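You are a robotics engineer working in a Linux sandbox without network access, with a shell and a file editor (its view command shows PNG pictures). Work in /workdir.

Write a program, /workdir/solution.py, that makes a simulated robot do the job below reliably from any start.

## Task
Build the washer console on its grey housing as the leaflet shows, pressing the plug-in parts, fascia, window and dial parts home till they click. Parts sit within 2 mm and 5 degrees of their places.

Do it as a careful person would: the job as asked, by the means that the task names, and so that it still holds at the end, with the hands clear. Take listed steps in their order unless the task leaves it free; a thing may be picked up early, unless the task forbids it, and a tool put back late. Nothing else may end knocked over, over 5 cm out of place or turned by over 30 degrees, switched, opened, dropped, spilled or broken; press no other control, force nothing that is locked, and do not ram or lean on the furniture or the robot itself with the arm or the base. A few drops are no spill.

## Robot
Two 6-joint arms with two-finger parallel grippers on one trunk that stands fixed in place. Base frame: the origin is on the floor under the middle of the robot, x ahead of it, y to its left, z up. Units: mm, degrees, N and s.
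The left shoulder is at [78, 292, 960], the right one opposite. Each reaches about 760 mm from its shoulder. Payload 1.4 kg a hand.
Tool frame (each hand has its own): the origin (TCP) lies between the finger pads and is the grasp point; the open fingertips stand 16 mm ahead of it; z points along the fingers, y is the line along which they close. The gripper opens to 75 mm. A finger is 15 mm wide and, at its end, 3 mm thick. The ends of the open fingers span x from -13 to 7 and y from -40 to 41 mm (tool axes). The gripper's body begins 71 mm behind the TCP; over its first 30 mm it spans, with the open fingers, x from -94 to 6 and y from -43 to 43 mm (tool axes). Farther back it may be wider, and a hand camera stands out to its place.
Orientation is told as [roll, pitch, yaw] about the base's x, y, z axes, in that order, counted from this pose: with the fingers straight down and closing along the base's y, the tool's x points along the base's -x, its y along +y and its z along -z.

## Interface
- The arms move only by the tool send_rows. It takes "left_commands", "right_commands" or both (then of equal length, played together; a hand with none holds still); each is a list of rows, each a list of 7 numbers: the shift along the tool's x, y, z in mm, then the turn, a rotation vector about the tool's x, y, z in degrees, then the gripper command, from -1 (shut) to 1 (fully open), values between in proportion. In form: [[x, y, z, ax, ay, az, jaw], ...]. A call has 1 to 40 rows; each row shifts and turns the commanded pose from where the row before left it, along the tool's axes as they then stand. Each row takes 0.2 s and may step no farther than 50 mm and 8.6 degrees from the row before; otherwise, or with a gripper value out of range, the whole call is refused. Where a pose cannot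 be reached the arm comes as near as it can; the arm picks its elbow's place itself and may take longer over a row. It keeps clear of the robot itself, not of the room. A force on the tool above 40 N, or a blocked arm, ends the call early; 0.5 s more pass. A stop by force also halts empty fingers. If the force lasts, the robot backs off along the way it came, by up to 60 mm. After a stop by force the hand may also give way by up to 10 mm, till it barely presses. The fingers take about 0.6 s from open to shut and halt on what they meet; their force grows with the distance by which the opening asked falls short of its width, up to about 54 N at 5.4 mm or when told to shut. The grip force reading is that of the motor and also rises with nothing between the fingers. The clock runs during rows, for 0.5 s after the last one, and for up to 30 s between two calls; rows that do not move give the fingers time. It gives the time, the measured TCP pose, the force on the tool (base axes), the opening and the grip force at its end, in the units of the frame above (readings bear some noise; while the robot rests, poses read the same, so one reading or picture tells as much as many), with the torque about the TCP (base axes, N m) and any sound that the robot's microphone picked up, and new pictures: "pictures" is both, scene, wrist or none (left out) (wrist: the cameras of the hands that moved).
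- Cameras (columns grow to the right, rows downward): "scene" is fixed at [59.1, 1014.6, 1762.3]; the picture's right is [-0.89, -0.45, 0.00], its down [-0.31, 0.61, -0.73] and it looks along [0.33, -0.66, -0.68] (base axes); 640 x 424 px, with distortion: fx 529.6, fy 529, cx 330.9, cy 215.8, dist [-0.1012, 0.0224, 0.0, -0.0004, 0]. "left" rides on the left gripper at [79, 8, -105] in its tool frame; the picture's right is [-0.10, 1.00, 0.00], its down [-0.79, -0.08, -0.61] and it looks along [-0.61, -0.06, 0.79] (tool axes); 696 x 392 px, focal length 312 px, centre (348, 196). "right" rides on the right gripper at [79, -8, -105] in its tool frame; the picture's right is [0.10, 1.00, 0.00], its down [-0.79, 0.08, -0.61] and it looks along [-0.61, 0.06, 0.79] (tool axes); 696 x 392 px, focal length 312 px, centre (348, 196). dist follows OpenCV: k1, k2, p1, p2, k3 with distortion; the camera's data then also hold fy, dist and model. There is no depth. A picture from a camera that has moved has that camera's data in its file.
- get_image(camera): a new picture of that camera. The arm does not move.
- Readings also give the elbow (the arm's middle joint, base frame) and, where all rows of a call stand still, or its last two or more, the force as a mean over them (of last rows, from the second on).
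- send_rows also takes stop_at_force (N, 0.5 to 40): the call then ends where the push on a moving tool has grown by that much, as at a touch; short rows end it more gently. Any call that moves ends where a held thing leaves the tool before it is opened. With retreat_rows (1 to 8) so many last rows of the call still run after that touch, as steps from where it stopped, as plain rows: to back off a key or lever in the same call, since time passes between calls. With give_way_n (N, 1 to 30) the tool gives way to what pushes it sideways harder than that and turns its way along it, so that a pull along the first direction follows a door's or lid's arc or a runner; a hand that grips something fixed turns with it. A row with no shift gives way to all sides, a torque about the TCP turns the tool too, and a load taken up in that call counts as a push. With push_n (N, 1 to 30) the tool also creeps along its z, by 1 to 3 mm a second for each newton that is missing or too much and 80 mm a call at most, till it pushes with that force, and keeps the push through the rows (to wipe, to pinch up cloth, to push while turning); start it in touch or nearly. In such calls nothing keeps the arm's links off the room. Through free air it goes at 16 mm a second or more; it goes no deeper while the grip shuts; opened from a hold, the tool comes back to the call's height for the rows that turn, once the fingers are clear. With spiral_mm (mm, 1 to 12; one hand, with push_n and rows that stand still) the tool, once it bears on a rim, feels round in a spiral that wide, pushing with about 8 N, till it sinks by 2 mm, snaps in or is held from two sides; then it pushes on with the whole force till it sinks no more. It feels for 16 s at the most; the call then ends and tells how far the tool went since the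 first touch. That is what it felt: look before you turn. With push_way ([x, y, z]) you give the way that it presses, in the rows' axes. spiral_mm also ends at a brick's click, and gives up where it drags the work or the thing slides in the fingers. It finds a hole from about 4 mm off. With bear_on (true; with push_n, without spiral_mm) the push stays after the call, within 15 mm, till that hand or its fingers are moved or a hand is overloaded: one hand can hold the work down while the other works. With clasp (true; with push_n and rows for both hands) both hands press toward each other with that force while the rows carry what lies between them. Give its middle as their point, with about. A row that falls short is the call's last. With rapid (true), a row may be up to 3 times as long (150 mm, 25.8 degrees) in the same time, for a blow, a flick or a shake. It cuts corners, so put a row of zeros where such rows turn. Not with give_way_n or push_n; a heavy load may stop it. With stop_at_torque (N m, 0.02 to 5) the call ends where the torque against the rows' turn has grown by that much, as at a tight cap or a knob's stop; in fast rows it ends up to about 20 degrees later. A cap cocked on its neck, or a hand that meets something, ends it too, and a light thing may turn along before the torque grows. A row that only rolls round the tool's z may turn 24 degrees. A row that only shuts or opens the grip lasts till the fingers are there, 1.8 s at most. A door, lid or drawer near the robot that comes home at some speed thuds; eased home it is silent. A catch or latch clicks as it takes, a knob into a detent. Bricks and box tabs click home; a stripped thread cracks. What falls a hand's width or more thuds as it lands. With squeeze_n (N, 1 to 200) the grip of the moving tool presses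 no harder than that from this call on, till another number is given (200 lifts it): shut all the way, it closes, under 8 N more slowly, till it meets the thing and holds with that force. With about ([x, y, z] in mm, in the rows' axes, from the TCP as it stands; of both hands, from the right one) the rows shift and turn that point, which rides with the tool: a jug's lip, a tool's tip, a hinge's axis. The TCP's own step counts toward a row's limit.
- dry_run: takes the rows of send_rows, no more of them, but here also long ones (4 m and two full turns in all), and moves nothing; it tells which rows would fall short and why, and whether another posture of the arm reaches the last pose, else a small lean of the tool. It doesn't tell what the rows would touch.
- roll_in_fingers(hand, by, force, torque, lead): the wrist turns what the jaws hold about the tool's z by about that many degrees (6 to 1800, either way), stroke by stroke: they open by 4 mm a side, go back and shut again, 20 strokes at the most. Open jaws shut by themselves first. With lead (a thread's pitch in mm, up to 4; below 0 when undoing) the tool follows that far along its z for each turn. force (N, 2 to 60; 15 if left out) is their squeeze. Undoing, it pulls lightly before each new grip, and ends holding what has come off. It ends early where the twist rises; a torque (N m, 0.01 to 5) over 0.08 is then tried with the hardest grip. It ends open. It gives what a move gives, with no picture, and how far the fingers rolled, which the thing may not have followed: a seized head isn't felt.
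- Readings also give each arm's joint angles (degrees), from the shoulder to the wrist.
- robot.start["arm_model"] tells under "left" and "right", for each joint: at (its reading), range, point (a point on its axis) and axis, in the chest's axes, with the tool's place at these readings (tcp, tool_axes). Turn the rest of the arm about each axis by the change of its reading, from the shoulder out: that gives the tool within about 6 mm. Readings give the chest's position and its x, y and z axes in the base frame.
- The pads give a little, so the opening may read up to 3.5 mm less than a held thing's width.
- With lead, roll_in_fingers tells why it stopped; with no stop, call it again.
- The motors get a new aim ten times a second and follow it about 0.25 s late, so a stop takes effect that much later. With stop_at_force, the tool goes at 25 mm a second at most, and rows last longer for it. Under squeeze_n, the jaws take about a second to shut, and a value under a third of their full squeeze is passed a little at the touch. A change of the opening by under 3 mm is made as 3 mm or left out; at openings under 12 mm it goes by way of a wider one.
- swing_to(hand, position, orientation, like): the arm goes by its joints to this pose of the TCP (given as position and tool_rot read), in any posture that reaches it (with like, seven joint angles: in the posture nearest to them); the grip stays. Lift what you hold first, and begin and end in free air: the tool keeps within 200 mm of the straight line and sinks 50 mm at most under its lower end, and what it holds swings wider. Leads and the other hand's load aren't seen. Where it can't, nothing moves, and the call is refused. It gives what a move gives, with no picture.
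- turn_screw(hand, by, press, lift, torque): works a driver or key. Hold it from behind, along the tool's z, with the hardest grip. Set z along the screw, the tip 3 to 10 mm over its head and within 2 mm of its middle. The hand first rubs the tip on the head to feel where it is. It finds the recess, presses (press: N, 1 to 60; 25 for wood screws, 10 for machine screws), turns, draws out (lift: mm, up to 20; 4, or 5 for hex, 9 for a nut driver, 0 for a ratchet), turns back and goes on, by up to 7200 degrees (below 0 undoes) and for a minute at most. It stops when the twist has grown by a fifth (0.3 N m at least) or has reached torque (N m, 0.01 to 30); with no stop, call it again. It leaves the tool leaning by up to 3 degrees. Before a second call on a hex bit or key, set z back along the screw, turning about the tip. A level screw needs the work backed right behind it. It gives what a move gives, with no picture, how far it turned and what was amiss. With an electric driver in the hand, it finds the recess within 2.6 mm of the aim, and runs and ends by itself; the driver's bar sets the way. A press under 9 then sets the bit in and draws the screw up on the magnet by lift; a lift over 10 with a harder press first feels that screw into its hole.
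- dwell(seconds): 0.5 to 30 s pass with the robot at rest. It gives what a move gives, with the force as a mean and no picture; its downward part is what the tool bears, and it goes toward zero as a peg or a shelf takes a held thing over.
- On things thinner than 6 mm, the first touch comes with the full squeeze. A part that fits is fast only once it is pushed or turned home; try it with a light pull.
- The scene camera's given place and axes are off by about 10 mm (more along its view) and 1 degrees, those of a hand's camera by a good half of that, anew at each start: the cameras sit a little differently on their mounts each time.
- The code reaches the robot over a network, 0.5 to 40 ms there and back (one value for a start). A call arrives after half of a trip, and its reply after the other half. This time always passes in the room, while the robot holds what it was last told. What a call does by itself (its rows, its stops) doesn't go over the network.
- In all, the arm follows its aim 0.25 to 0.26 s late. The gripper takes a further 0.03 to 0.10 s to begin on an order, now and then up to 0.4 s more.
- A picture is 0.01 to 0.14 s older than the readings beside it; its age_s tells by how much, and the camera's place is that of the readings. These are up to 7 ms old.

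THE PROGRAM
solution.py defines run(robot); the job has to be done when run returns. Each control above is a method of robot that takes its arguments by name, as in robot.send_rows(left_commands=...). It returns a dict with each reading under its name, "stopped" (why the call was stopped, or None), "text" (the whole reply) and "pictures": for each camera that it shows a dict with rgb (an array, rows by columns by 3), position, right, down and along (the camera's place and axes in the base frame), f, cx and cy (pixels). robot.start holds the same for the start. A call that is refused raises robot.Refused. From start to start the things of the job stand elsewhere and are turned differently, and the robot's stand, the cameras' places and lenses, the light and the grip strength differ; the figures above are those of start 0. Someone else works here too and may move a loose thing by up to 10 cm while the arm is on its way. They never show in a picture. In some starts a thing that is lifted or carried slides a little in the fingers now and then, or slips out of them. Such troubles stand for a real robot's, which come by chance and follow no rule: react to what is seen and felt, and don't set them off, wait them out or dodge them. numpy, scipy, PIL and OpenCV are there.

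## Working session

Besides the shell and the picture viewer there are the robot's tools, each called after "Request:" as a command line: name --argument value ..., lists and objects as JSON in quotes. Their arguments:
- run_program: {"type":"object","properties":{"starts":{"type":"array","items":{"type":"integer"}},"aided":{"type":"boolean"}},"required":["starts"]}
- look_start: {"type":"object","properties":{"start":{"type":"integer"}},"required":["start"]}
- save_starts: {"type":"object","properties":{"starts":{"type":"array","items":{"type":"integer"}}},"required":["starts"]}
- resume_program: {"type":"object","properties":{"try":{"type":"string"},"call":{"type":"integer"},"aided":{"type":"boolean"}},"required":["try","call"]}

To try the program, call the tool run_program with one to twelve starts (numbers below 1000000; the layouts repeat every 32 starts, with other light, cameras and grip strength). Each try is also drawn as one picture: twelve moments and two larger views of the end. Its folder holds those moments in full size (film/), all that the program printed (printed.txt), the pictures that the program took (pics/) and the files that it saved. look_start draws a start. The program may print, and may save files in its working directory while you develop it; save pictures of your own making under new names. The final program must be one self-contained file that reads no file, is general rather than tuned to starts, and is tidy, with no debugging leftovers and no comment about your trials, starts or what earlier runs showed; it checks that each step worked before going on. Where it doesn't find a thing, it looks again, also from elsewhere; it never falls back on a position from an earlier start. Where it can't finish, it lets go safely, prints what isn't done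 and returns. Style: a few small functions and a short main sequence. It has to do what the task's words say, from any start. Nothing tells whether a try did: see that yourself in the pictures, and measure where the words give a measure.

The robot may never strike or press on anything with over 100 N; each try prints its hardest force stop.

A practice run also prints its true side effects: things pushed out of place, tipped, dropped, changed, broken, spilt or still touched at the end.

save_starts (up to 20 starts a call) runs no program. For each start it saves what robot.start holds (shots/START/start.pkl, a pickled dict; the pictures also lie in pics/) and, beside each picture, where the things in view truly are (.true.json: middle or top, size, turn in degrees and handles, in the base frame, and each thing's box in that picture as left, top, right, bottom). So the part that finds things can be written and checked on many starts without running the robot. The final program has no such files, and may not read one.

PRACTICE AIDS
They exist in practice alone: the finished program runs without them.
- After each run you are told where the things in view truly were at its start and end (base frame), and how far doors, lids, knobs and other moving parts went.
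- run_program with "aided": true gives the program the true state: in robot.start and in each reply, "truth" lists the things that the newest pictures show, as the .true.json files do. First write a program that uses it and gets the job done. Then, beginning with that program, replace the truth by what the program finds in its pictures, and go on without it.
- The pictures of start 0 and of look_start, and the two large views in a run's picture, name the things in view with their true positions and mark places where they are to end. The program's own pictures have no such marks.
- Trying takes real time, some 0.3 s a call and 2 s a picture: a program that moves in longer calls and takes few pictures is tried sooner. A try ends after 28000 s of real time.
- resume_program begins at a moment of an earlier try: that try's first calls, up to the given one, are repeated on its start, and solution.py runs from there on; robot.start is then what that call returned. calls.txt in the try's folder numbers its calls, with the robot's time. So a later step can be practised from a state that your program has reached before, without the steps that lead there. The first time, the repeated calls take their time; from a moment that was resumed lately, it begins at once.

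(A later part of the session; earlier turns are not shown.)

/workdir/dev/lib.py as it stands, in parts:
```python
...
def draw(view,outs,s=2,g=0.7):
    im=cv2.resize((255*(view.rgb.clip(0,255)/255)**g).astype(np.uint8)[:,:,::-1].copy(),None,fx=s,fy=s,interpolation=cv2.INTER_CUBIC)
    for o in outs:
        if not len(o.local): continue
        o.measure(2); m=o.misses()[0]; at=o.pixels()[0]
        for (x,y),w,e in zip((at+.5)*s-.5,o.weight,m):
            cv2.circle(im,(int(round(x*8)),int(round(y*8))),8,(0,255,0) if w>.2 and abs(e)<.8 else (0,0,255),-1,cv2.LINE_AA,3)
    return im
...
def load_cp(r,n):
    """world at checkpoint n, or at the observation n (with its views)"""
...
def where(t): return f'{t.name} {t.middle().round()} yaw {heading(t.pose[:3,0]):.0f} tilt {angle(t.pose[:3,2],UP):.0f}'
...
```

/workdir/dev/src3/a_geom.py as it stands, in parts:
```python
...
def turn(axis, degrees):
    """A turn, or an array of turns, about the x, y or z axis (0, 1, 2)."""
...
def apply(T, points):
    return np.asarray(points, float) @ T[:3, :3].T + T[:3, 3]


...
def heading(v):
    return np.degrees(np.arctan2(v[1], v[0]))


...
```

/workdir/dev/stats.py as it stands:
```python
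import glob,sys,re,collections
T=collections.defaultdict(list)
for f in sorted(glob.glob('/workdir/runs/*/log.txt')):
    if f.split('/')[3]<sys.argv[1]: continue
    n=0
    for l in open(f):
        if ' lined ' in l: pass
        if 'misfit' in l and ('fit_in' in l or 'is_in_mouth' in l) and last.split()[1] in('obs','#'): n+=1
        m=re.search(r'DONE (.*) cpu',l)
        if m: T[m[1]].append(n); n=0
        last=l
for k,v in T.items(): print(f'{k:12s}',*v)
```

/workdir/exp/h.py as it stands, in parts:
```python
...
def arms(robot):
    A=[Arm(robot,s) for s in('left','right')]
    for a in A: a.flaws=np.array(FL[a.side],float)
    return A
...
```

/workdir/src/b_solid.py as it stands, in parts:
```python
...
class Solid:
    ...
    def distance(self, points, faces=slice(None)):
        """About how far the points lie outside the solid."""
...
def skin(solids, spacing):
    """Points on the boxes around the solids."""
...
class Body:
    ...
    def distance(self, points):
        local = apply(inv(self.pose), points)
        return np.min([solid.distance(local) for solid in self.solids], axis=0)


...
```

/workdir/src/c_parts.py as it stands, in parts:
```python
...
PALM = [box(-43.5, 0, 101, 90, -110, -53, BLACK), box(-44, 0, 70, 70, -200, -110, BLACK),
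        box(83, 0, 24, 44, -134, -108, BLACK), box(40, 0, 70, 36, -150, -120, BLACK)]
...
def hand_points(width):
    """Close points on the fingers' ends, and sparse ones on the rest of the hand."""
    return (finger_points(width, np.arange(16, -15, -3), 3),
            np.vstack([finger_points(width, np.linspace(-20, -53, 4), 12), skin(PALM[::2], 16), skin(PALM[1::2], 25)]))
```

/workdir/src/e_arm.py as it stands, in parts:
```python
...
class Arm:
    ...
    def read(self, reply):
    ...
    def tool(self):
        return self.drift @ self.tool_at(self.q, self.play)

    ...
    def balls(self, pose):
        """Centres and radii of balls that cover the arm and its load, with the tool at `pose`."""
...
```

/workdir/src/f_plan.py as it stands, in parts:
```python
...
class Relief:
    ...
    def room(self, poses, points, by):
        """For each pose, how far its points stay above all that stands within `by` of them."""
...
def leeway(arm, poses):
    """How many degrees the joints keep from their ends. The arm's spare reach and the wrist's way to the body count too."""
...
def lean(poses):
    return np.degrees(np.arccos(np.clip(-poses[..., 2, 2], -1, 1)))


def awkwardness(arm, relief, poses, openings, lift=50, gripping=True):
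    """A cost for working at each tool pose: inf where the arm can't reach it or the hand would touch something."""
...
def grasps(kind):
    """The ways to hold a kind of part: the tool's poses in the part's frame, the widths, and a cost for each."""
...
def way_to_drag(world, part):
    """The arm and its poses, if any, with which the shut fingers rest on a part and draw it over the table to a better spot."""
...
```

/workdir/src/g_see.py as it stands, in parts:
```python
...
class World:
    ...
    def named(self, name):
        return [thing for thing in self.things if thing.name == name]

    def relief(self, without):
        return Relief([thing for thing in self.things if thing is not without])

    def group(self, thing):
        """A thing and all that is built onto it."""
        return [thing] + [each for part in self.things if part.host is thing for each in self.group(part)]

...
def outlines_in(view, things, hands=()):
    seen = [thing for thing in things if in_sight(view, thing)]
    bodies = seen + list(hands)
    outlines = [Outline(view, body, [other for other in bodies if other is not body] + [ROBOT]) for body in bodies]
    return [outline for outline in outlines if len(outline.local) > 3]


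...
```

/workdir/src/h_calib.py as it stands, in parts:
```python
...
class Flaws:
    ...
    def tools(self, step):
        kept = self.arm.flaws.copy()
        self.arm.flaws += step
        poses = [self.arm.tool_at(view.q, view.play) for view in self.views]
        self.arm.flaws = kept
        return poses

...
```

View /workdir/runs/058_start121/film.png

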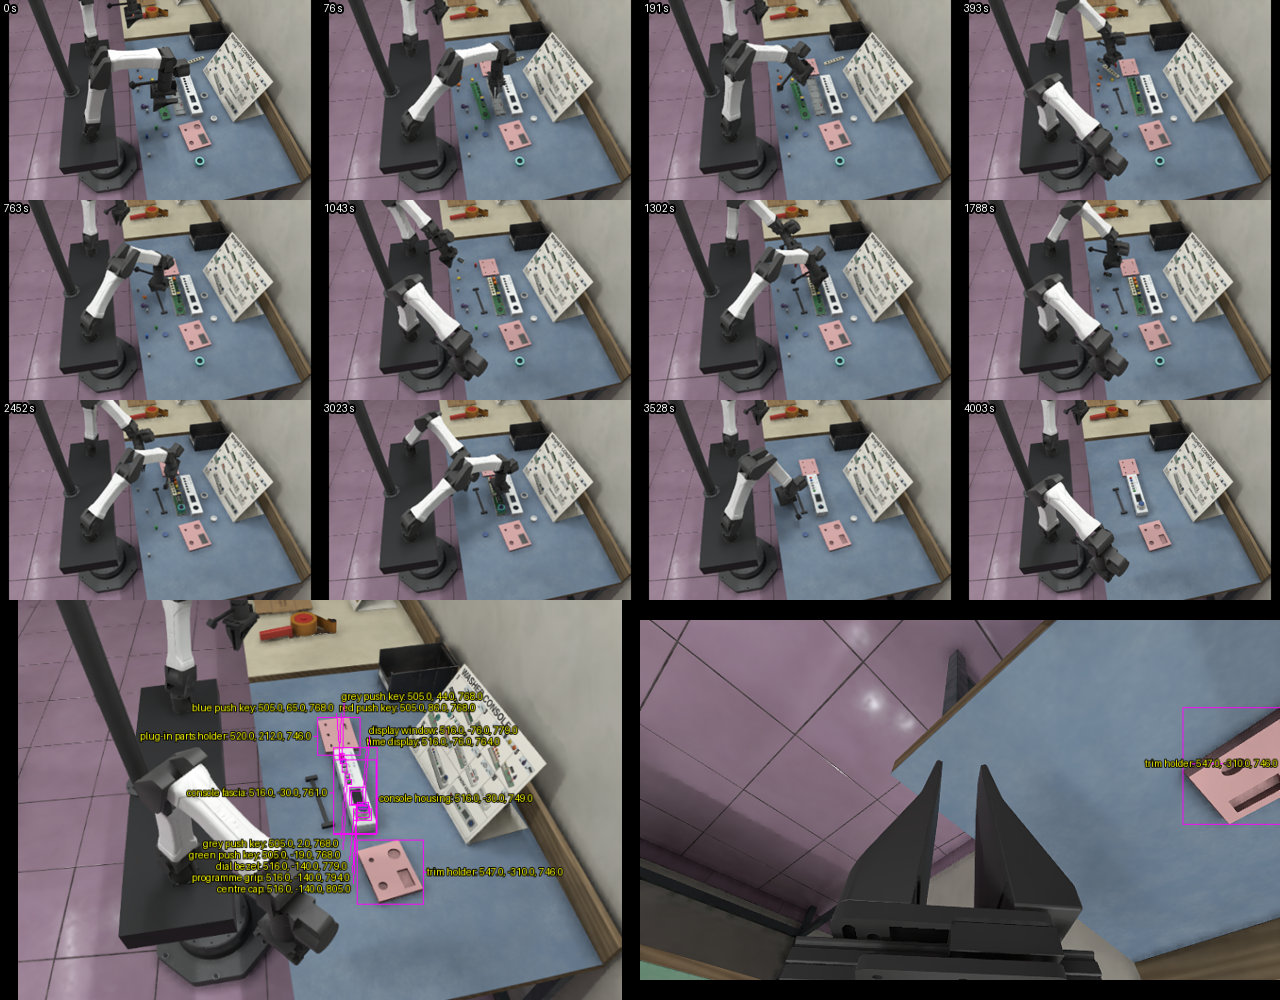

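```bash
cd /workdir; cp solution.py dev/sol_058.py; cat dev/pr.sh; dev/pr.sh 058_start121 | grep -v "clear way" | awk '$1>=1470 && $1<=1600' | cut -c1-200
```

```text
#!/bin/bash
# pr.sh RUN [exclude regex]
d=$(ls -d /workdir/runs/$1* | tail -1); grep -v -E "${2:-  obs|  press }" $(ls $d/log.txt $d/printed.txt 2>/dev/null | head -1) | uniq -c | sed -E 's/^ +1 //; s/ +/ /g; s/\[ /[/g; s/\.([] ])/\1/g' | cut -c1-200
1470 misfit is_in_mouth [0.6 1.8] [-0.3 0.3 1.6 0.2 -0.3 0.3]
1476 # snap 
1477 PRESS True
1480 CHECKPOINT DONE window cpu 659 real 2520 mem 654
1489 found bezel [673 -59 745] yaw 5 tilt 1 moved 0.6 0 best 0.49
1489 MOVE bezel right w 45 cost 0.9 via [332 -48] tilt 0 leans 41 40
1493 there edges 0.29 share 0.55 moved [0.2 -2.4 0 ]
1501 there edges 0.76 share 0.76 moved [2.3 3.7 -0 ]
1503 # stopped in row 4 (right hand): the force on the tool passed its limit at 40 N (the readings are from after the stop); the commanded pose is now the measured one
1503 TROUBLE stopped in row 4 (right hand): the force on the tool passed its limit at 40 N (the readings are from after the stop); the commanded pose is now the measured one
1506 recovered
1516 found bezel [673 -59 745] yaw -39 tilt 1 moved 2.7 0 best 0.56
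1516 MOVE bezel right w 45 cost 1.5 via [332 -48] tilt 0 leans 41 40
1522 TROUBLE the bezel has moved
1522 there edges 0.19 share 0.00 moved [2.2 -0.5 0 ]
1525 recovered
1527 # stopped in row 1 (right hand): the arm was blocked (hand on something outside); the commanded pose is now the measured one
1527 TROUBLE stopped in row 1 (right hand): the arm was blocked (hand on something outside); the commanded pose is now the measured one
1538 found bezel [674 -58 744] yaw -40 tilt 1 moved 1.7 0 best 0.57
1538 MOVE bezel right w 45 cost 2.6 via [332 -48] tilt 0 leans 41 40
1542 there edges 0.30 share 0.47 moved [2.1 -2.2 -0 ]
1549 there edges 0.36 share 0.23 moved [1.2 -0.5 -0 ]
1551 shut 42.80
1553 taken w 42.80 in hand [0.2 -0.1 -0.9 -0.6 -2.4 0.6]
1556 guess 0.58 [0.5 5.7 1.6 -0.9 -0.8 -0.3]
1557 load [-6.2 -0.3 3.1 0.8 0.3 0 ] sup 0.65 base 0.85 w 42.80
1574 found bezel [333 -43 745] yaw 14 tilt 0 moved 5.1 0 best 0.36
1574 MOVE bezel right w 45 cost 0.0 final leans 0 0
1578 there edges 0.63 share 0.80 moved [-0.6 -1 0 ]
1584 there edges 0.64 share 0.75 moved [0 -0.1 0 ]
1587 shut 42.80
1589 taken w 42.80 in hand [0.6 -0.2 0.3 0.2 -0.1 0 ]
1594 watcher [-208.5 121.8 111.7]
1596 guess 0.61 [0 0 -0.1 0 -0 -0 ]
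1596 load [-0.2 0 0.7 0.5 -2.3 0 ] sup 0.59 base 0.68 w 42.80
1600 lined [-1.1 -0.4 -2.9 -1.8 0.3 0 ]
```

```bash
cd /workdir; export OMP_NUM_THREADS=1; awk '$1>=1489 && $1<=1553' runs/058_start121/log.txt | cut -c1-150; python3 - <<'E'
import cv2,numpy as np
ims=[cv2.resize(cv2.imread(f'runs/058_start121/my/{n:04d}.jpg'),(928,523),interpolation=cv2.INTER_AREA) for n in (1493,1501,1522,1542,1549,1553)]
cv2.imwrite('v/a.png',np.vstack([np.hstack(ims[i:i+2]) for i in (0,2,4)]))
E
```

```text
1489       obs r drift [-0.6  3.   1.  -0.4  0.  -0.1]
1489   found bezel [673. -59. 745.] yaw 5 tilt 1 moved 0.6 0 best 0.49
1489 MOVE bezel right w 45 cost 0.9 via [332. -48.] tilt 0 leans 41 40
1493       obs r drift [ 1.2  2.2  1.9 -0.3 -0.  -0.1]
1493     there edges 0.29 share 0.55 moved [ 0.2 -2.4  0. ]
1501       obs r drift [ 0.6  0.7 -0.6  0.1 -0.5 -0.2]
1501     there edges 0.76 share 0.76 moved [ 2.3  3.7 -0. ]
1503    #  stopped in row 4 (right hand): the force on the tool passed its limit at 40 N (the readings are from after the stop); the commanded pose is
1503 TROUBLE stopped in row 4 (right hand): the force on the tool passed its limit at 40 N (the readings are from after the stop); the commanded pose 
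1506   recovered
1510       obs r drift [-1.6 -0.8  0.9  0.1 -0.  -0.1]
1513       obs r drift [-0.8 -0.3  2.2  0.3 -0.1 -0.2]
1516       obs r drift [-0.4  2.   0.7 -0.3  0.1 -0.1]
1516   found bezel [673. -59. 745.] yaw -39 tilt 1 moved 2.7 0 best 0.56
1516 MOVE bezel right w 45 cost 1.5 via [332. -48.] tilt 0 leans 41 40
1522       obs r drift [ 0.8 -0.1  1.4  0.2 -0.1  0.2]
1522 TROUBLE the bezel has moved
1522     there edges 0.19 share 0.00 moved [ 2.2 -0.5  0. ]
1525   recovered
1527    #  stopped in row 1 (right hand): the arm was blocked (hand on something outside); the commanded pose is now the measured one
1527 TROUBLE stopped in row 1 (right hand): the arm was blocked (hand on something outside); the commanded pose is now the measured one
1530       obs r drift [-0.5 -0.   2.   0.1 -0.1 -0.2]
1535       obs r drift [-0.   2.3  1.1 -0.3  0.1 -0. ]
1538       obs r drift [-0.6  1.   2.2  0.2  0.1 -0.2]
1538   found bezel [674. -58. 744.] yaw -40 tilt 1 moved 1.7 0 best 0.57
1538 MOVE bezel right w 45 cost 2.6 via [332. -48.] tilt 0 leans 41 40
1542       obs r drift [ 0.1  1.3  0.6  0.1 -0.1 -0.1]
1542     there edges 0.30 share 0.47 moved [ 2.1 -2.2 -0. ]
1549       obs r drift [-0.   2.4 -0.5  0.1 -0.1 -0.3]
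1549     there edges 0.36 share 0.23 moved [ 1.2 -0.5 -0. ]
1551     shut 42.80
1553       obs r drift [ 0.1  1.9  0.3  0.2 -0.1 -0.3] sup 0.35
1553   taken w 42.80 in hand [ 0.2 -0.1 -0.9 -0.6 -2.4  0.6]
```

View /workdir/v/a.png

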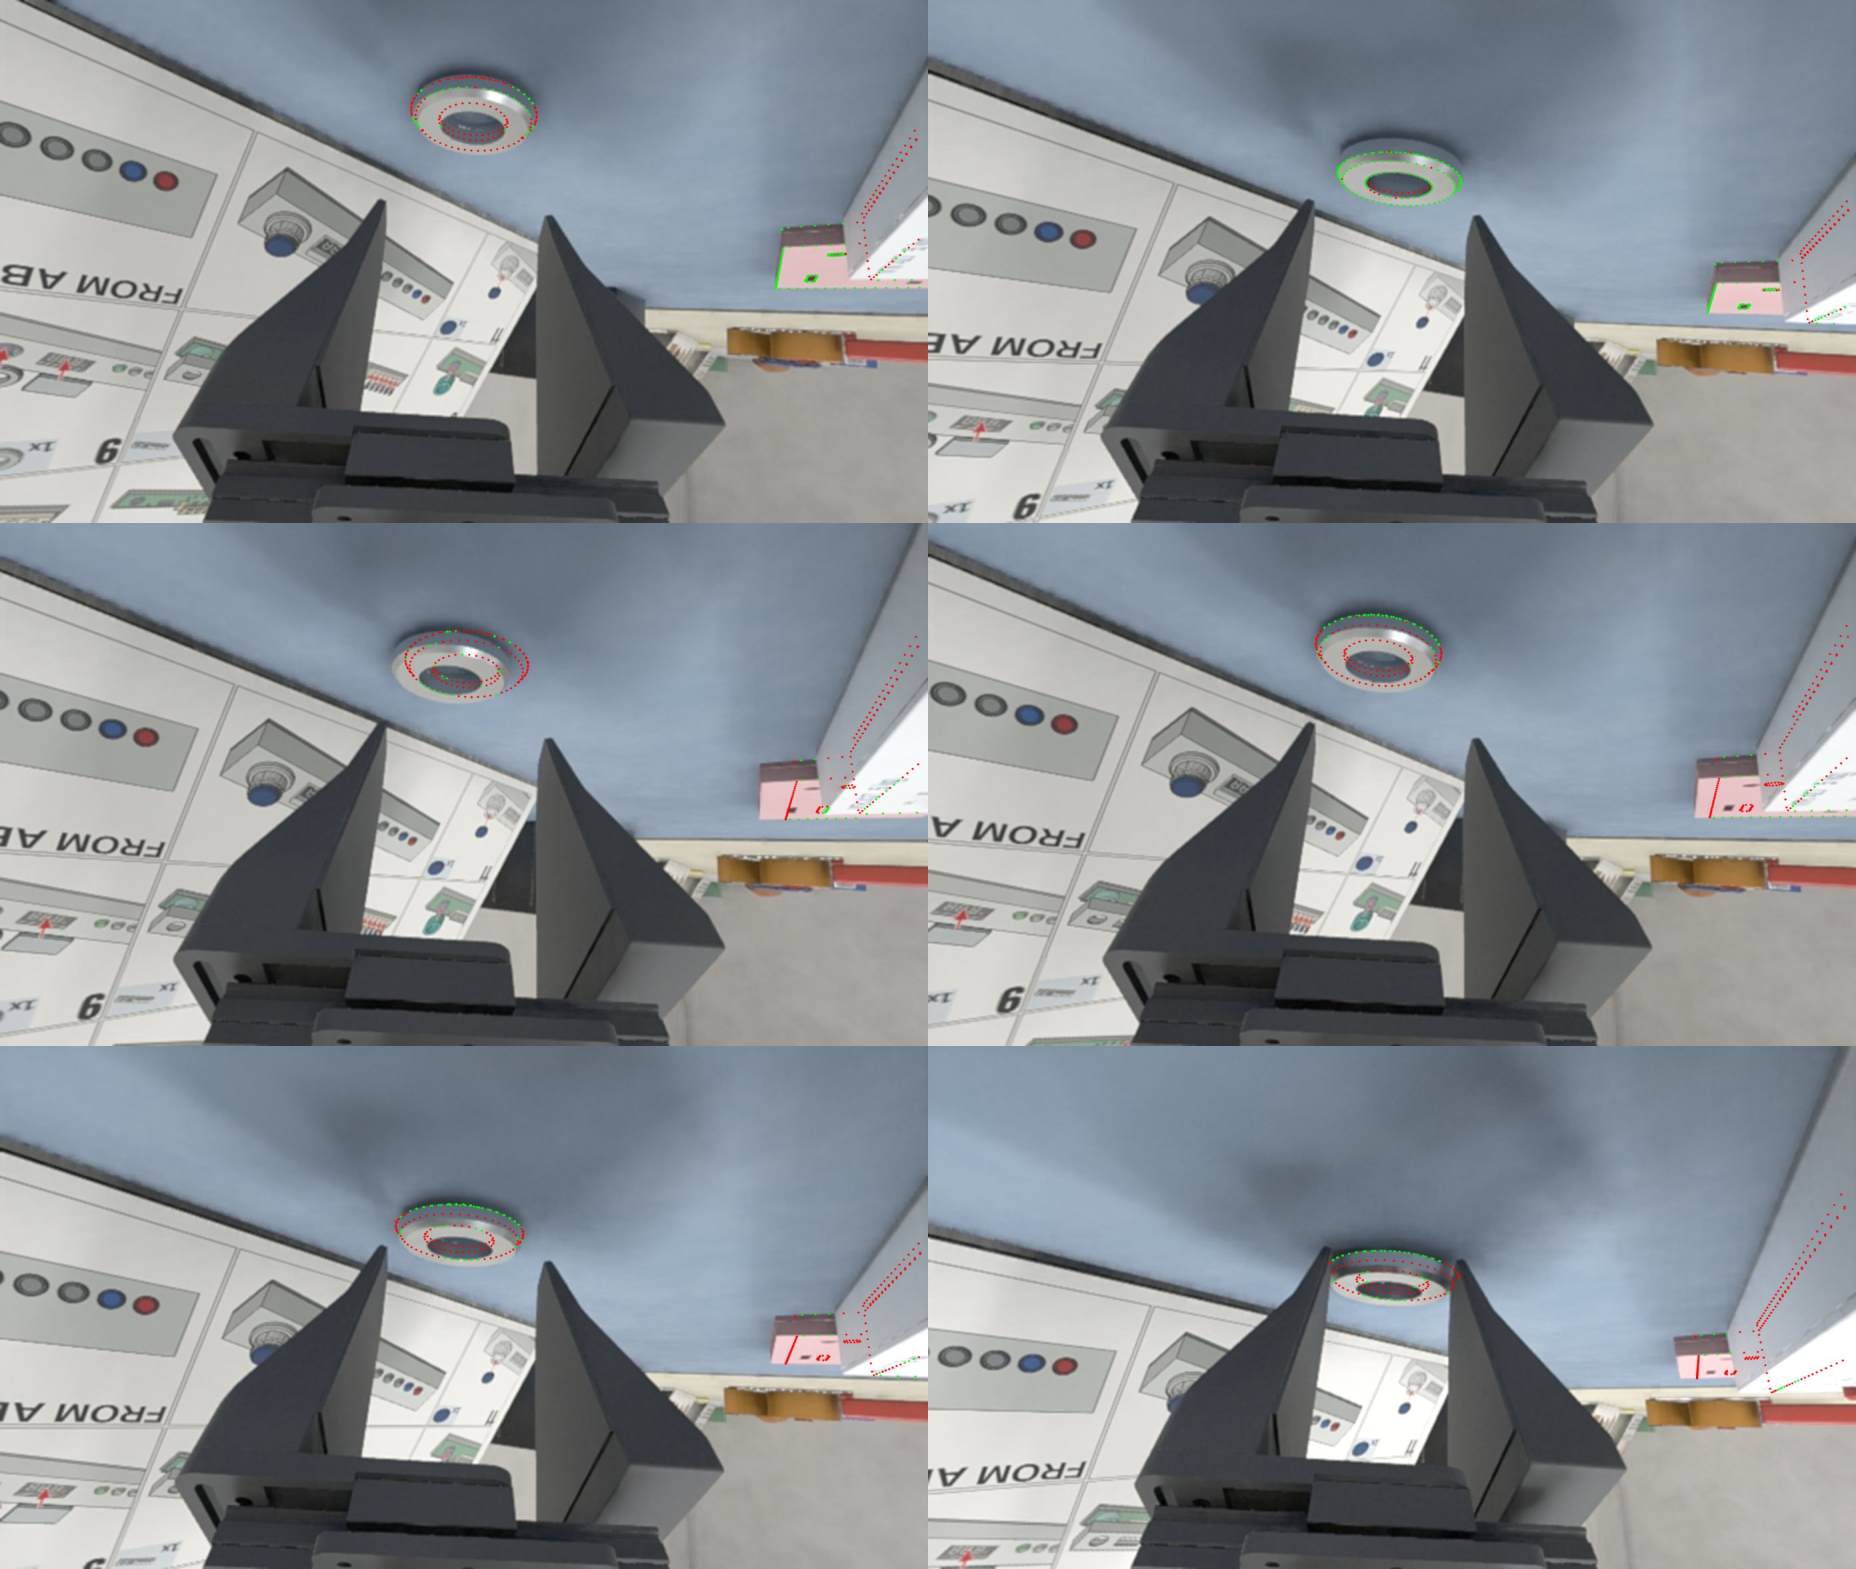

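```bash
cd /workdir; export OMP_NUM_THREADS=1; python3 - <<'E'
exec(open('/workdir/dev/lib.py').read())
for n in (1493,1501,1522,1549):
    w=load_cp('058_start121',n); a=w.arms[1]; T=a.tool(); L=w.named('leaflet')[0]
    print(n,'tcp',T[:3,3],'z',T[:3,2],'x',T[:3,0],'y',T[:3,1],'q',a.q,where(L))
    c,r=a.balls(T); print('  balls to leaflet',(L.distance(c)-r).round())
    print('  centres',c[9:].round())
    for s in PALM:
        p=apply(T,skin([s],5)); print('  palm: leaflet',L.distance(p).min().round(1),'table',(p[:,2].min()-740).round(1),'console',min(t.distance(p).min() for t in w.group(w.named('housing')[0])).round(1))
E
sed -n 1500,1530p runs/058_start121/calls.txt
```

```text
1493 tcp [668.6  -66.11 798.03] z [ 0.43  0.5  -0.75] x [-0.47 -0.59 -0.66] y [-0.77  0.63 -0.02] q [ 17.76  73.85  32.76  31.41  68.75 -27.07] leaflet [898. -47. 871.] yaw 96 tilt 0
  balls to leaflet [658. 597. 535. 474. 479. 433. 388. 342. 297. 251. 185.  87.  69.  56. 177. 176.]
  centres [[ 560. -136. 1001.]
 [ 600. -122.  941.]
 [ 653.  -82.  891.]
 [ 665.  -69.  834.]
 [ 671.  -64.  794.]
 [ 578. -175.  834.]
 [ 597. -151.  880.]]
  palm: leaflet 102.2 table 92.5 console 61.7
  palm: leaflet 155.2 table 146.2 console 93.3
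  palm: leaflet 182.6 table 76.6 console 40.2
  palm: leaflet 185.1 table 98.9 console 52.3
1501 tcp [667.62 -68.55 776.76] z [ 0.44  0.5  -0.75] x [-0.47 -0.59 -0.66] y [-0.77  0.64 -0.02] q [ 17.55  74.76  36.27  27.14  68.74 -26.99] leaflet [898. -47. 871.] yaw 96 tilt 0
  balls to leaflet [658. 597. 536. 475. 480. 432. 385. 338. 291. 244. 178.  78.  60.  47. 168. 167.]
  centres [[ 556. -138.  979.]
 [ 597. -125.  919.]
 [ 651.  -85.  870.]
 [ 664.  -72.  812.]
 [ 670.  -66.  773.]
 [ 577. -177.  812.]
 [ 595. -154.  858.]]
  palm: leaflet 93.8 table 70.8 console 54.0
  palm: leaflet 146.9 table 124.3 console 82.0
  palm: leaflet 173.6 table 54.3 console 17.9
  palm: leaflet 176.5 table 76.6 console 40.2
1522 tcp [667.38 -67.   790.24] z [ 0.41  0.49 -0.77] x [-0.49 -0.59 -0.64] y [-0.77  0.64 -0.  ] q [ 17.71  76.68  28.37  34.62  68.27 -27.09] leaflet [898. -47. 871.] yaw 96 tilt 0
  balls to leaflet [658. 594. 529. 465. 470. 425. 380. 335. 290. 246. 180.  82.  65.  53. 175. 173.]
  centres [[ 563. -135.  996.]
 [ 603. -122.  935.]
 [ 654.  -83.  884.]
 [ 665.  -70.  826.]
 [ 669.  -65.  786.]
 [ 578. -175.  829.]
 [ 597. -151.  874.]]
  palm: leaflet 96.6 table 86.3 console 57.1
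  palm: leaflet 149.4 table 140.2 console 89.9
  palm: leaflet 180.5 table 71.9 console 35.6
  palm: leaflet 181.4 table 94.0 console 49.7
1549 tcp [669.01 -66.71 771.83] z [ 0.42  0.5  -0.76] x [-0.48 -0.59 -0.65] y [-0.77  0.63 -0.01] q [ 17.43  78.98  28.55  31.65  68.26 -27.08] leaflet [898. -47. 871.] yaw 96 tilt 0
  balls to leaflet [658. 593. 527. 462. 467. 421. 375. 329. 283. 237. 171.  72.  55.  43. 164. 163.]
  centres [[ 563. -135.  977.]
 [ 602. -122.  916.]
 [ 655.  -83.  865.]
 [ 666.  -70.  808.]
 [ 671.  -64.  768.]
 [ 579. -176.  809.]
 [ 599. -152.  855.]]
  palm: leaflet 87.3 table 67.2 console 52.2
  palm: leaflet 140.1 table 121.1 console 78.5
  palm: leaflet 169.7 table 52.3 console 17.1
  palm: leaflet 171.3 table 74.5 console 37.8
1500 3401.3 s send_rows
1501 3402.0 s send_rows
1502 3406.3 s send_rows
1503 3407.6 s send_rows
1504 3409.2 s send_rows
1505 3410.7 s send_rows
1506 3411.8 s send_rows
1507 3412.4 s dry_run
1508 3416.1 s send_rows
1509 3419.4 s send_rows
1510 3420.2 s send_rows
1511 3420.9 s dry_run
1512 3424.1 s send_rows
1513 3424.8 s send_rows
1514 3425.2 s dry_run
1515 3431.4 s send_rows
1516 3432.1 s send_rows
1517 3436.6 s send_rows
1518 3436.9 s dry_run
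1519 3441.0 s send_rows
1520 3444.4 s send_rows
1521 3447.1 s send_rows
1522 3447.9 s send_rows
1523 3449.8 s send_rows
1524 3451.4 s send_rows
1525 3452.5 s send_rows
1526 3453.1 s dry_run
1527 3453.8 s send_rows
1528 3454.0 s dry_run
1529 3458.8 s send_rows
1530 3459.5 s send_rows
```

```bash
cd /workdir; dev/pr.sh 058_start121 | grep -v "clear way" | awk '$1>=345 && $1<=760' | cut -c1-160
```

```text
 345 there edges 0.62 share 0.93 moved [0.4 -0.3 0 ]
 351 there edges 0.55 share 0.91 moved [-0.1 0 0 ]
 355 shut 18.00
 357 taken w 18.00 in hand [0.4 0.1 1.3 0.1 0.2 -0 ]
 361 watcher [-146.8 -259.6 120.3]
 363 guess 0.57 [0 0 0 0.1 -0 -0.2]
 363 load [-0.2 -0 -0 0.3 -0.7 -0 ] sup 0.57 base 0.61 w 18.00
 374 lined [0.6 0.5 -0.3 0.1 -0 -0.1]
 377 misfit is_in_mouth [1.4 5.6] [1.3 0.3 5.5 1.6 0.2 0.2]
 385 # stopped in row 3 (left hand): the arm was blocked; the commanded pose is now the measured one
 385 TROUBLE stopped in row 3 (left hand): the arm was blocked; the commanded pose is now the measured one
 386 PRESS False
 389 watcher [-148.2 -258 118.5]
 391 guess 0.57 [0 -0.1 0 -0.3 -0.1 0.1]
 391 load [-0.2 -0 -0.2 -0 0 -0.2] sup 0.56 base 0.61 w 18.00
 399 lined [0.6 0.2 -1.9 -0.1 -0 -0.2]
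 402 misfit is_in_mouth [1.7 5.4] [1.5 0.6 5.4 1.3 0.3 0.2]
 408 # snap stopped in row 5 (left hand): the arm was blocked; the commanded pose is now the measured one
 408 TROUBLE stopped in row 5 (left hand): the arm was blocked; the commanded pose is now the measured one
 409 PRESS True
 412 CHECKPOINT DONE relay cpu 223 real 783 mem 623
 423 found capacitor [398 124 745] yaw 70 tilt 90 moved 0.4 1 best 0.57
 423 MOVE capacitor left w 18 cost 0.0 via [312 145] tilt 90 leans 0 0
 427 there edges 0.57 share 0.88 moved [-0 0.4 0 ]
 435 there edges 0.49 share 0.83 moved [-0.1 -0 0 ]
 437 shut 17.20
 439 taken w 17.20 in hand [-0.1 -0 -0.6 0.2 -1.9 -0.2]
 442 guess 0.45 [0 0.5 0.2 0.8 -0 0 ]
 442 load [0.1 0 0.2 -0.1 -1 -0 ] sup 0.45 base 0.59 w 17.20
 458 found capacitor [319 150 745] yaw 120 tilt 90 moved 0.7 0 best 0.52
 458 MOVE capacitor left w 18 cost 0.0 via [327 -20] tilt 90 leans 0 0
 462 there edges 0.57 share 0.90 moved [-0.3 0.2 0 ]
 468 there edges 0.50 share 0.80 moved [-0.1 -0.2 0 ]
 470 shut 17.20
 472 taken w 17.20 in hand [-0.3 -0.1 1 0.2 -2.5 -0.2]
 475 guess 0.54 [0 0.2 0.1 0.2 -0.1 0.1]
 475 load [-0.1 -0 0 -0.1 -0.4 -0.2] sup 0.54 base 0.66 w 17.20
 492 found capacitor [331 -13 745] yaw 150 tilt 90 moved 0.8 1 best 0.59
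 492 MOVE capacitor left w 18 cost 1.2 final leans 35 55
 498 there edges 0.62 share 0.93 moved [0.6 -0.2 0 ]
 504 there edges 0.52 share 0.90 moved [-0.1 0.1 0 ]
 508 shut 17.00
 510 taken w 17.00 in hand [0.6 0 1.4 -0.1 -2.4 0.4]
 514 watcher [-151.5 -257.5 120.1]
 516 guess 0.52 [0 0.1 -0 -0.1 -0 -0.1]
 516 load [-0 -0.1 0.2 0.2 -0.2 -0.1] sup 0.52 base 0.64 w 17.00
 520 lined [-0.2 0.4 -1.7 -0.6 -0 0.1]
 523 misfit is_in_mouth [1.3 5.4] [1.1 0.6 5.3 0.9 0.2 0.2]
 528 # snap 
 529 PRESS True
 532 CHECKPOINT DONE capacitor cpu 269 real 963 mem 623
 542 found buzzer [323 220 748] yaw 0 tilt 0 moved 1.4 1 best 0.43
 542 MOVE buzzer right w 14 cost 0.1 final leans 30 30
 548 there edges 0.59 share 0.86 moved [-0.3 0.7 0 ]
 555 there edges 0.53 share 0.82 moved [0.2 0.3 0 ]
 559 shut 12.60
 561 taken w 12.60 in hand [-0.4 0.1 -0.4 -0.3 -1.7 -0 ]
 565 watcher [-149 261.8 120.7]
 567 guess 0.50 [0 -1.5 0.9 0.5 -0 -0 ]
 569 load [1.5 -0.1 -2.4 -0 -0.5 0.1] sup 0.46 base 0.61 w 12.60
 573 lined [0.9 -0.1 0.7 0.5 -0.2 -0.1]
 576 misfit is_in_mouth [0.4 3.1] [-0 0.4 3.1 0.1 0.1 0.2]
 585 PRESS False
 588 watcher [-149.8 260.3 120.2]
 590 guess 0.29 [-0 0.1 0 1.1 0 0 ]
 590 load [0.4 -0 -0 0 -0.4 -0 ] sup 0.30 base 0.62 w 12.60
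 598 lined [0.5 0.4 -2.6 -0.1 -0.2 0 ]
 601 misfit is_in_mouth [0.1 3 ] [0.1 0 2.9 -0.2 0.3 -0.1]
 610 PRESS False
 613 watcher [-149.7 260.3 121 ]
 615 guess 0.29 [-0 -0 -0.1 -0.4 0 0 ]
 615 load [-0.1 0 0.1 0 -0.2 -0 ] sup 0.29 base 0.63 w 12.60
 619 lined [-0.1 1.2 2.9 -0 0.1 -0.1]
 622 misfit is_in_mouth [0.2 3.1] [-0 0.2 3.1 -0.1 0.1 0.2]
 631 PRESS False
 634 watcher [-150.8 260.1 123.3]
 636 guess 0.30 [0 0 0 0.2 -0.1 -0 ]
 636 load [0.3 0 0.1 0 -0.6 -0 ] sup 0.30 base 0.62 w 12.60
 648 lined [1.2 -1.1 -0.6 -0 -0.1 0.1]
 651 misfit is_in_mouth [3.2 6.3] [-2.9 1.4 6.2 0.7 0.4 0.3]
 654 guess 0.32 [0 -0 0 0 -0.1 -0 ]
 654 load [0 -0 0 0.1 0.1 -0 ] sup 0.34 base 0.60 w 12.60
 658 lined [-0.1 1.9 3.1 0.4 0.3 -0.1]
 661 misfit is_in_mouth [3.9 6.3] [-0.1 3.9 6.3 -0.4 -0 0 ]
 664 guess 0.28 [-0 0.2 -0.1 0.8 -0 -0 ]
 664 load [0.1 0 0.1 -0 -0.9 -0 ] sup 0.29 base 0.58 w 12.60
 668 lined [0.5 -1.7 -1.1 -0.3 -0.3 -0.1]
 671 misfit is_in_mouth [0.2 3.3] [0.1 0.2 3.2 -0.5 -0.2 0.3]
 680 PRESS False
 681 TROUBLE the buzzer does not go in
 684 put aside buzzer
 687 guess 0.45 [-0 0.3 -0.2 0.8 0.1 0 ]
 687 load [0.3 0 0.2 -0.1 -0.4 0 ] sup 0.44 base 0.66 w 12.60
 693 recovered
 703 found buzzer [333 -11 748] yaw -0 tilt 0 moved 0.1 1 best 0.53
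 703 MOVE buzzer left w 14 cost 0.1 final leans 30 30
 709 there edges 0.54 share 0.87 moved [-0 -0.5 -0 ]
 715 there edges 0.51 share 0.81 moved [-0.1 -0.3 -0 ]
 718 shut 12.60
 720 taken w 12.60 in hand [1 -0.1 0.1 -0 -2.2 -0.3]
 724 watcher [-148.3 -261.4 121.4]
 726 guess 0.56 [0 -0.1 0.1 0.8 0.1 -0 ]
 726 load [0.5 0 -0.8 -0.1 -0.2 0 ] sup 0.55 base 0.61 w 12.60
 729 lined [-0.2 -0.5 -1 -0.8 0.1 0.1]
 732 misfit is_in_mouth [0.2 1.7] [0.1 0.1 1.6 -0.7 0.1 0 ]
 739 # snap 
 740 PRESS True
 743 CHECKPOINT DONE buzzer cpu 349 real 1381 mem 623
 752 found display [356 313 746] yaw -49 tilt 22 moved 0.5 0 best 0.64
 752 MOVE display left w 50 cost 0.0 via [381 177] tilt 22 leans 2 2
 757 there edges 0.74 share 0.94 moved [0 0.3 0 ]
```

```bash
cd /workdir; dev/pr.sh 058_start119 | grep -v "clear way" | awk '($1>=675 && $1<=725) || ($1>=1105 && $1<=1200)' | cut -c1-160; echo;  dev/pr.sh 058_start123 | grep -v "clear way" | awk '($1>=520 && $1<=600) || ($1>=960 && $1<=1000)' | cut -c1-160; for r in 117 119 121 123; do python3 dev/stats.py 058_start$r; done
```

```text
 677 # snap 
 678 PRESS True
 681 CHECKPOINT DONE rotor cpu 318 real 1180 mem 623
 690 found light ring [502 -123 751] yaw -16 tilt 1 moved 0.7 0 best 0.51
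 690 MOVE light ring right w 41 cost 0.0 final leans 1 0
 694 TROUBLE the light ring has moved
 694 there edges 0.00 share 0.00 moved [0.5 -0 0 ]
 697 recovered
 717 found light ring [564 -197 751] yaw -0 tilt 0 moved 96.3 1 best 0.70
1116 found fascia [513 -76 756] yaw -90 tilt 0 moved 1.2 0 best 0.59
1116 MOVE fascia right w 60 cost 0.0 final leans 10 10
1120 there edges 0.70 share 0.95 moved [-0.3 0.6 -0 ]
1128 there edges 0.69 share 0.96 moved [-0.1 0.1 -0 ]
1132 shut 0.00
1133 TROUBLE the fascia is not in the fingers
1136 recovered
1148 found fascia [513 -76 756] yaw -90 tilt 0 moved 0.8 0 best 0.61
1148 MOVE fascia right w 60 cost 0.3 final leans 25 25
1152 there edges 0.72 share 0.96 moved [-0.3 0.8 -0 ]
1158 there edges 0.67 share 0.92 moved [-0.1 0 0 ]
1162 shut 59.70
1164 taken w 59.70 in hand [-1.1 0 -0.9 -0.1 -0 -0 ]
1168 watcher [78.4 291.2 126.2]
1170 guess 0.70 [-0 0 0 0 0 -0]
1170 load [-0.1 0 0 0.1 -0 -0 ] sup 0.72 base 0.32 w 59.70
1174 lined [-0.7 -0.8 -0.5 0.1 0 0.1]
1177 lined [0.5 -0 -0.5 -0.3 0.1 0.1]
1180 misfit is_in_mouth [0.6 1.7] [-0.6 0.1 1.3 -0.1 -0.1 -0.1]
1187 # snap 
1188 PRESS True
1191 CHECKPOINT DONE fascia cpu 500 real 1924 mem 623

 521 taken w 17.00 in hand [0.8 0 2.2 0.1 -0.3 -0.1]
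 524 guess 0.63 [0 0 0 0.2 -0.1 -0 ]
 524 load [0 0 0 0 -0.1 -0.1] sup 0.63 base 0.00 w 16.90
 541 found capacitor [549 148 745] yaw 180 tilt 90 moved 0.4 0 best 0.58
 541 MOVE capacitor left w 18 cost 0.7 final leans 35 55
 546 there edges 0.49 share 0.81 moved [-0.2 -0 0 ]
 554 there edges 0.42 share 0.76 moved [0.1 0.2 0 ]
 558 shut 0.00
 559 TROUBLE the capacitor is not in the fingers
 562 recovered
 575 found capacitor [548 148 745] yaw 0 tilt 90 moved 1.7 1 best 0.57
 575 MOVE capacitor left w 18 cost 1.1 final leans 35 55
 580 there edges 0.50 share 0.80 moved [0.1 0.1 0 ]
 587 there edges 0.47 share 0.78 moved [-0.1 -0.2 0 ]
 591 shut 17.20
 593 taken w 17.20 in hand [-1.9 -0 0.1 -0 1.7 0.1]
 597 watcher [122.6 -210 124.1]
 599 guess 0.45 [-0.1 -0.2 0 -1.3 0.1 0.1]
 599 load [-0.6 -0.1 0.1 0.1 0.5 -0 ] sup 0.46 base 0.66 w 17.20
 968 found blue key [211 263 754] yaw 0 tilt 0 moved 3.6 1 best 0.32
 968 MOVE blue key left w 14 cost 0.1 final leans 10 10
 972 there edges 0.29 share 0.81 moved [-0.4 0.2 0 ]
 978 TROUBLE the blue key has moved
 978 there edges 0.06 share 0.60 moved [-0 0.5 -0 ]
 981 recovered
 991 found blue key [211 263 754] yaw -90 tilt 0 moved 0.6 0 best 0.33
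 991 MOVE blue key left w 14 cost 0.1 final leans 10 10
 996 there edges 0.37 share 0.83 moved [0.3 -0.3 -0 ]
board        1 1 1 1
key frame    1 1 1 1
relay        1 1 1 2 1 2 1 1
capacitor    1 1 1 1
buzzer       1 1 7 4
display      1 1 1 1
rotor        1 1 1 1
light ring   1 1 1 1
red key      1 1 1 1
blue key     1 2 2 1
grey key     1 1 1 1 1 1 1 1 2 1 1 1
green key    1 1 4 1
fascia       1 1 1 1
window       1 1 1 1
bezel        1 6 1 1
knob         2 1 2 1
cap          1 1 1 1
board        1 1 1
key frame    1 1 1
relay        1 2 1 2 1 1
capacitor    1 1 1
buzzer       1 7 4
display      1 1 1
rotor        1 1 1
light ring   1 1 1
red key      1 1 1
blue key     2 2 1
grey key     1 1 1 1 1 2 1 1 1
green key    1 4 1
fascia       1 1 1
window       1 1 1
bezel        6 1 1
knob         1 2 1
cap          1 1 1
board        1 1
key frame    1 1
relay        1 2 1 1
capacitor    1 1
buzzer       7 4
display      1 1
rotor        1 1
light ring   1 1
red key      1 1
blue key     2 1
grey key     1 1 2 1 1 1
green key    4 1
fascia       1 1
window       1 1
bezel        1 1
knob         2 1
cap          1 1
board        1
key frame    1
relay        1 1
capacitor    1
buzzer       4
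display      1
rotor        1
light ring   1
red key      1
blue key     1
grey key     1 1 1
green key    1
fascia       1
window       1
bezel        1
knob         1
cap          1
```

```bash
cd /workdir; export OMP_NUM_THREADS=1; python3 - <<'E'
exec(open('/workdir/dev/lib.py').read())
w=load_cp('058_start121',1489); p=w.named('bezel')[0]; relief=w.relief(p); kind=p.kind
holds,widths,_=grasps(kind)
turned=np.array([p.pose@turn(2,15*i) for i in range(24)]); tools=(turned[:,None]@holds).reshape(-1,4,4); op=np.tile(np.minimum(widths+9,75),24)
for a in w.arms:
    a.setbacks=[]
    c=awkwardness(a,relief,tools,op); close,sparse=hand_points(op[0])
    for i in np.argsort(c)[:12]:
        if np.isfinite(c[i]): print(a.side,round(c[i],2),'lean',lean(tools[i]).round(),'yaw',round(heading(tools[i][:3,2])),'tips',relief.room(tools[i:i+1],close,1).round(1),'rest',relief.room(tools[i:i+1],sparse,9).round(1),'spare',leeway(a,tools[i:i+1]).round(1))
print(way_to_drag(w,p))
E
grep -h "passed its limit" runs/05*/log.txt runs/047*/log.txt | grep "#" | wc -l; grep "passed its limit\|hand on something" runs/05*/log.txt runs/047*/log.txt | grep "#" | cut -c1-120
```

```text
right 0.52 lean 50.0 yaw 65 tips [0.7] rest [11.4] spare [9.5]
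right 1.82 lean 50.0 yaw 65 tips [0.1] rest [10.7] spare [9.2]
right 2.61 lean 41.0 yaw 50 tips [1.2] rest [21.] spare [5.3]
right 4.01 lean 41.0 yaw 50 tips [0.4] rest [20.2] spare [4.9]
right 4.95 lean 41.0 yaw 35 tips [1.2] rest [0.9] spare [14.5]
right 6.6 lean 41.0 yaw 35 tips [0.5] rest [0.2] spare [14.1]
(<__main__.Arm object at 0x7f3bb476fd90>, array([[  0.09,  -0.84,   0.53, 693.88],
       [ -0.86,   0.2 ,   0.47, -55.03],
       [ -0.5 ,  -0.5 ,  -0.71, 763.96],
       [  0.  ,   0.  ,   0.  ,   1.  ]]), array([-65.18, -25.52,   0.  ]))
1
runs/056_start118/log.txt:1159    #  stopped in row 40 (left hand): the arm was blocked (hand on something outside); the
runs/056_start122/log.txt:1053    #  stopped in row 40 (left hand): the arm was blocked (hand on something outside); the
runs/058_start121/log.txt:1503    #  stopped in row 4 (right hand): the force on the tool passed its limit at 40 N (the 
runs/058_start121/log.txt:1527    #  stopped in row 1 (right hand): the arm was blocked (hand on something outside); the
```

```bash
cd /workdir; export OMP_NUM_THREADS=1; python3 - <<'E'
exec(open('/workdir/dev/lib.py').read())
ims=[]
for n in (1489,1522,1530,1538):
    w=load_cp('058_start121',n); L=w.named('leaflet')[0]; v=w.view
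    ims.append(draw(v,outlines_in(v,w.things),1)); print(n,w.arms[1].tool()[:3,3],w.arms[1].q)
cv2.imwrite('v/a.png',np.vstack([np.hstack(ims[i:i+2]) for i in (0,2)]))
E
ls runs/058_start121/film; grep -n "def has_lost_load" -A2 src/e_arm.py
```

```text
1489 [ 565.3  -171.02  823.32] [ 12.58  65.38  37.48  75.13  68.85 -99.32]
1522 [667.38 -67.   790.24] [ 17.71  76.68  28.37  34.62  68.27 -27.09]
1530 [592.73 -30.09 866.93] [ 32.86  55.52  51.66  37.5  117.21  39.62]
1538 [470.64  -7.39 820.  ] [ 38.28  60.27  47.37  73.01 107.4  104.42]
00_0s.png
01_76s.png
02_191s.png
03_393s.png
04_763s.png
05_1043s.png
06_1302s.png
07_1788s.png
08_2452s.png
09_3023s.png
10_3528s.png
11_4003s.png
131:    def has_lost_load(self):
132-        return self.held and self.width < 0.7 * self.gripped - 1
133-
```

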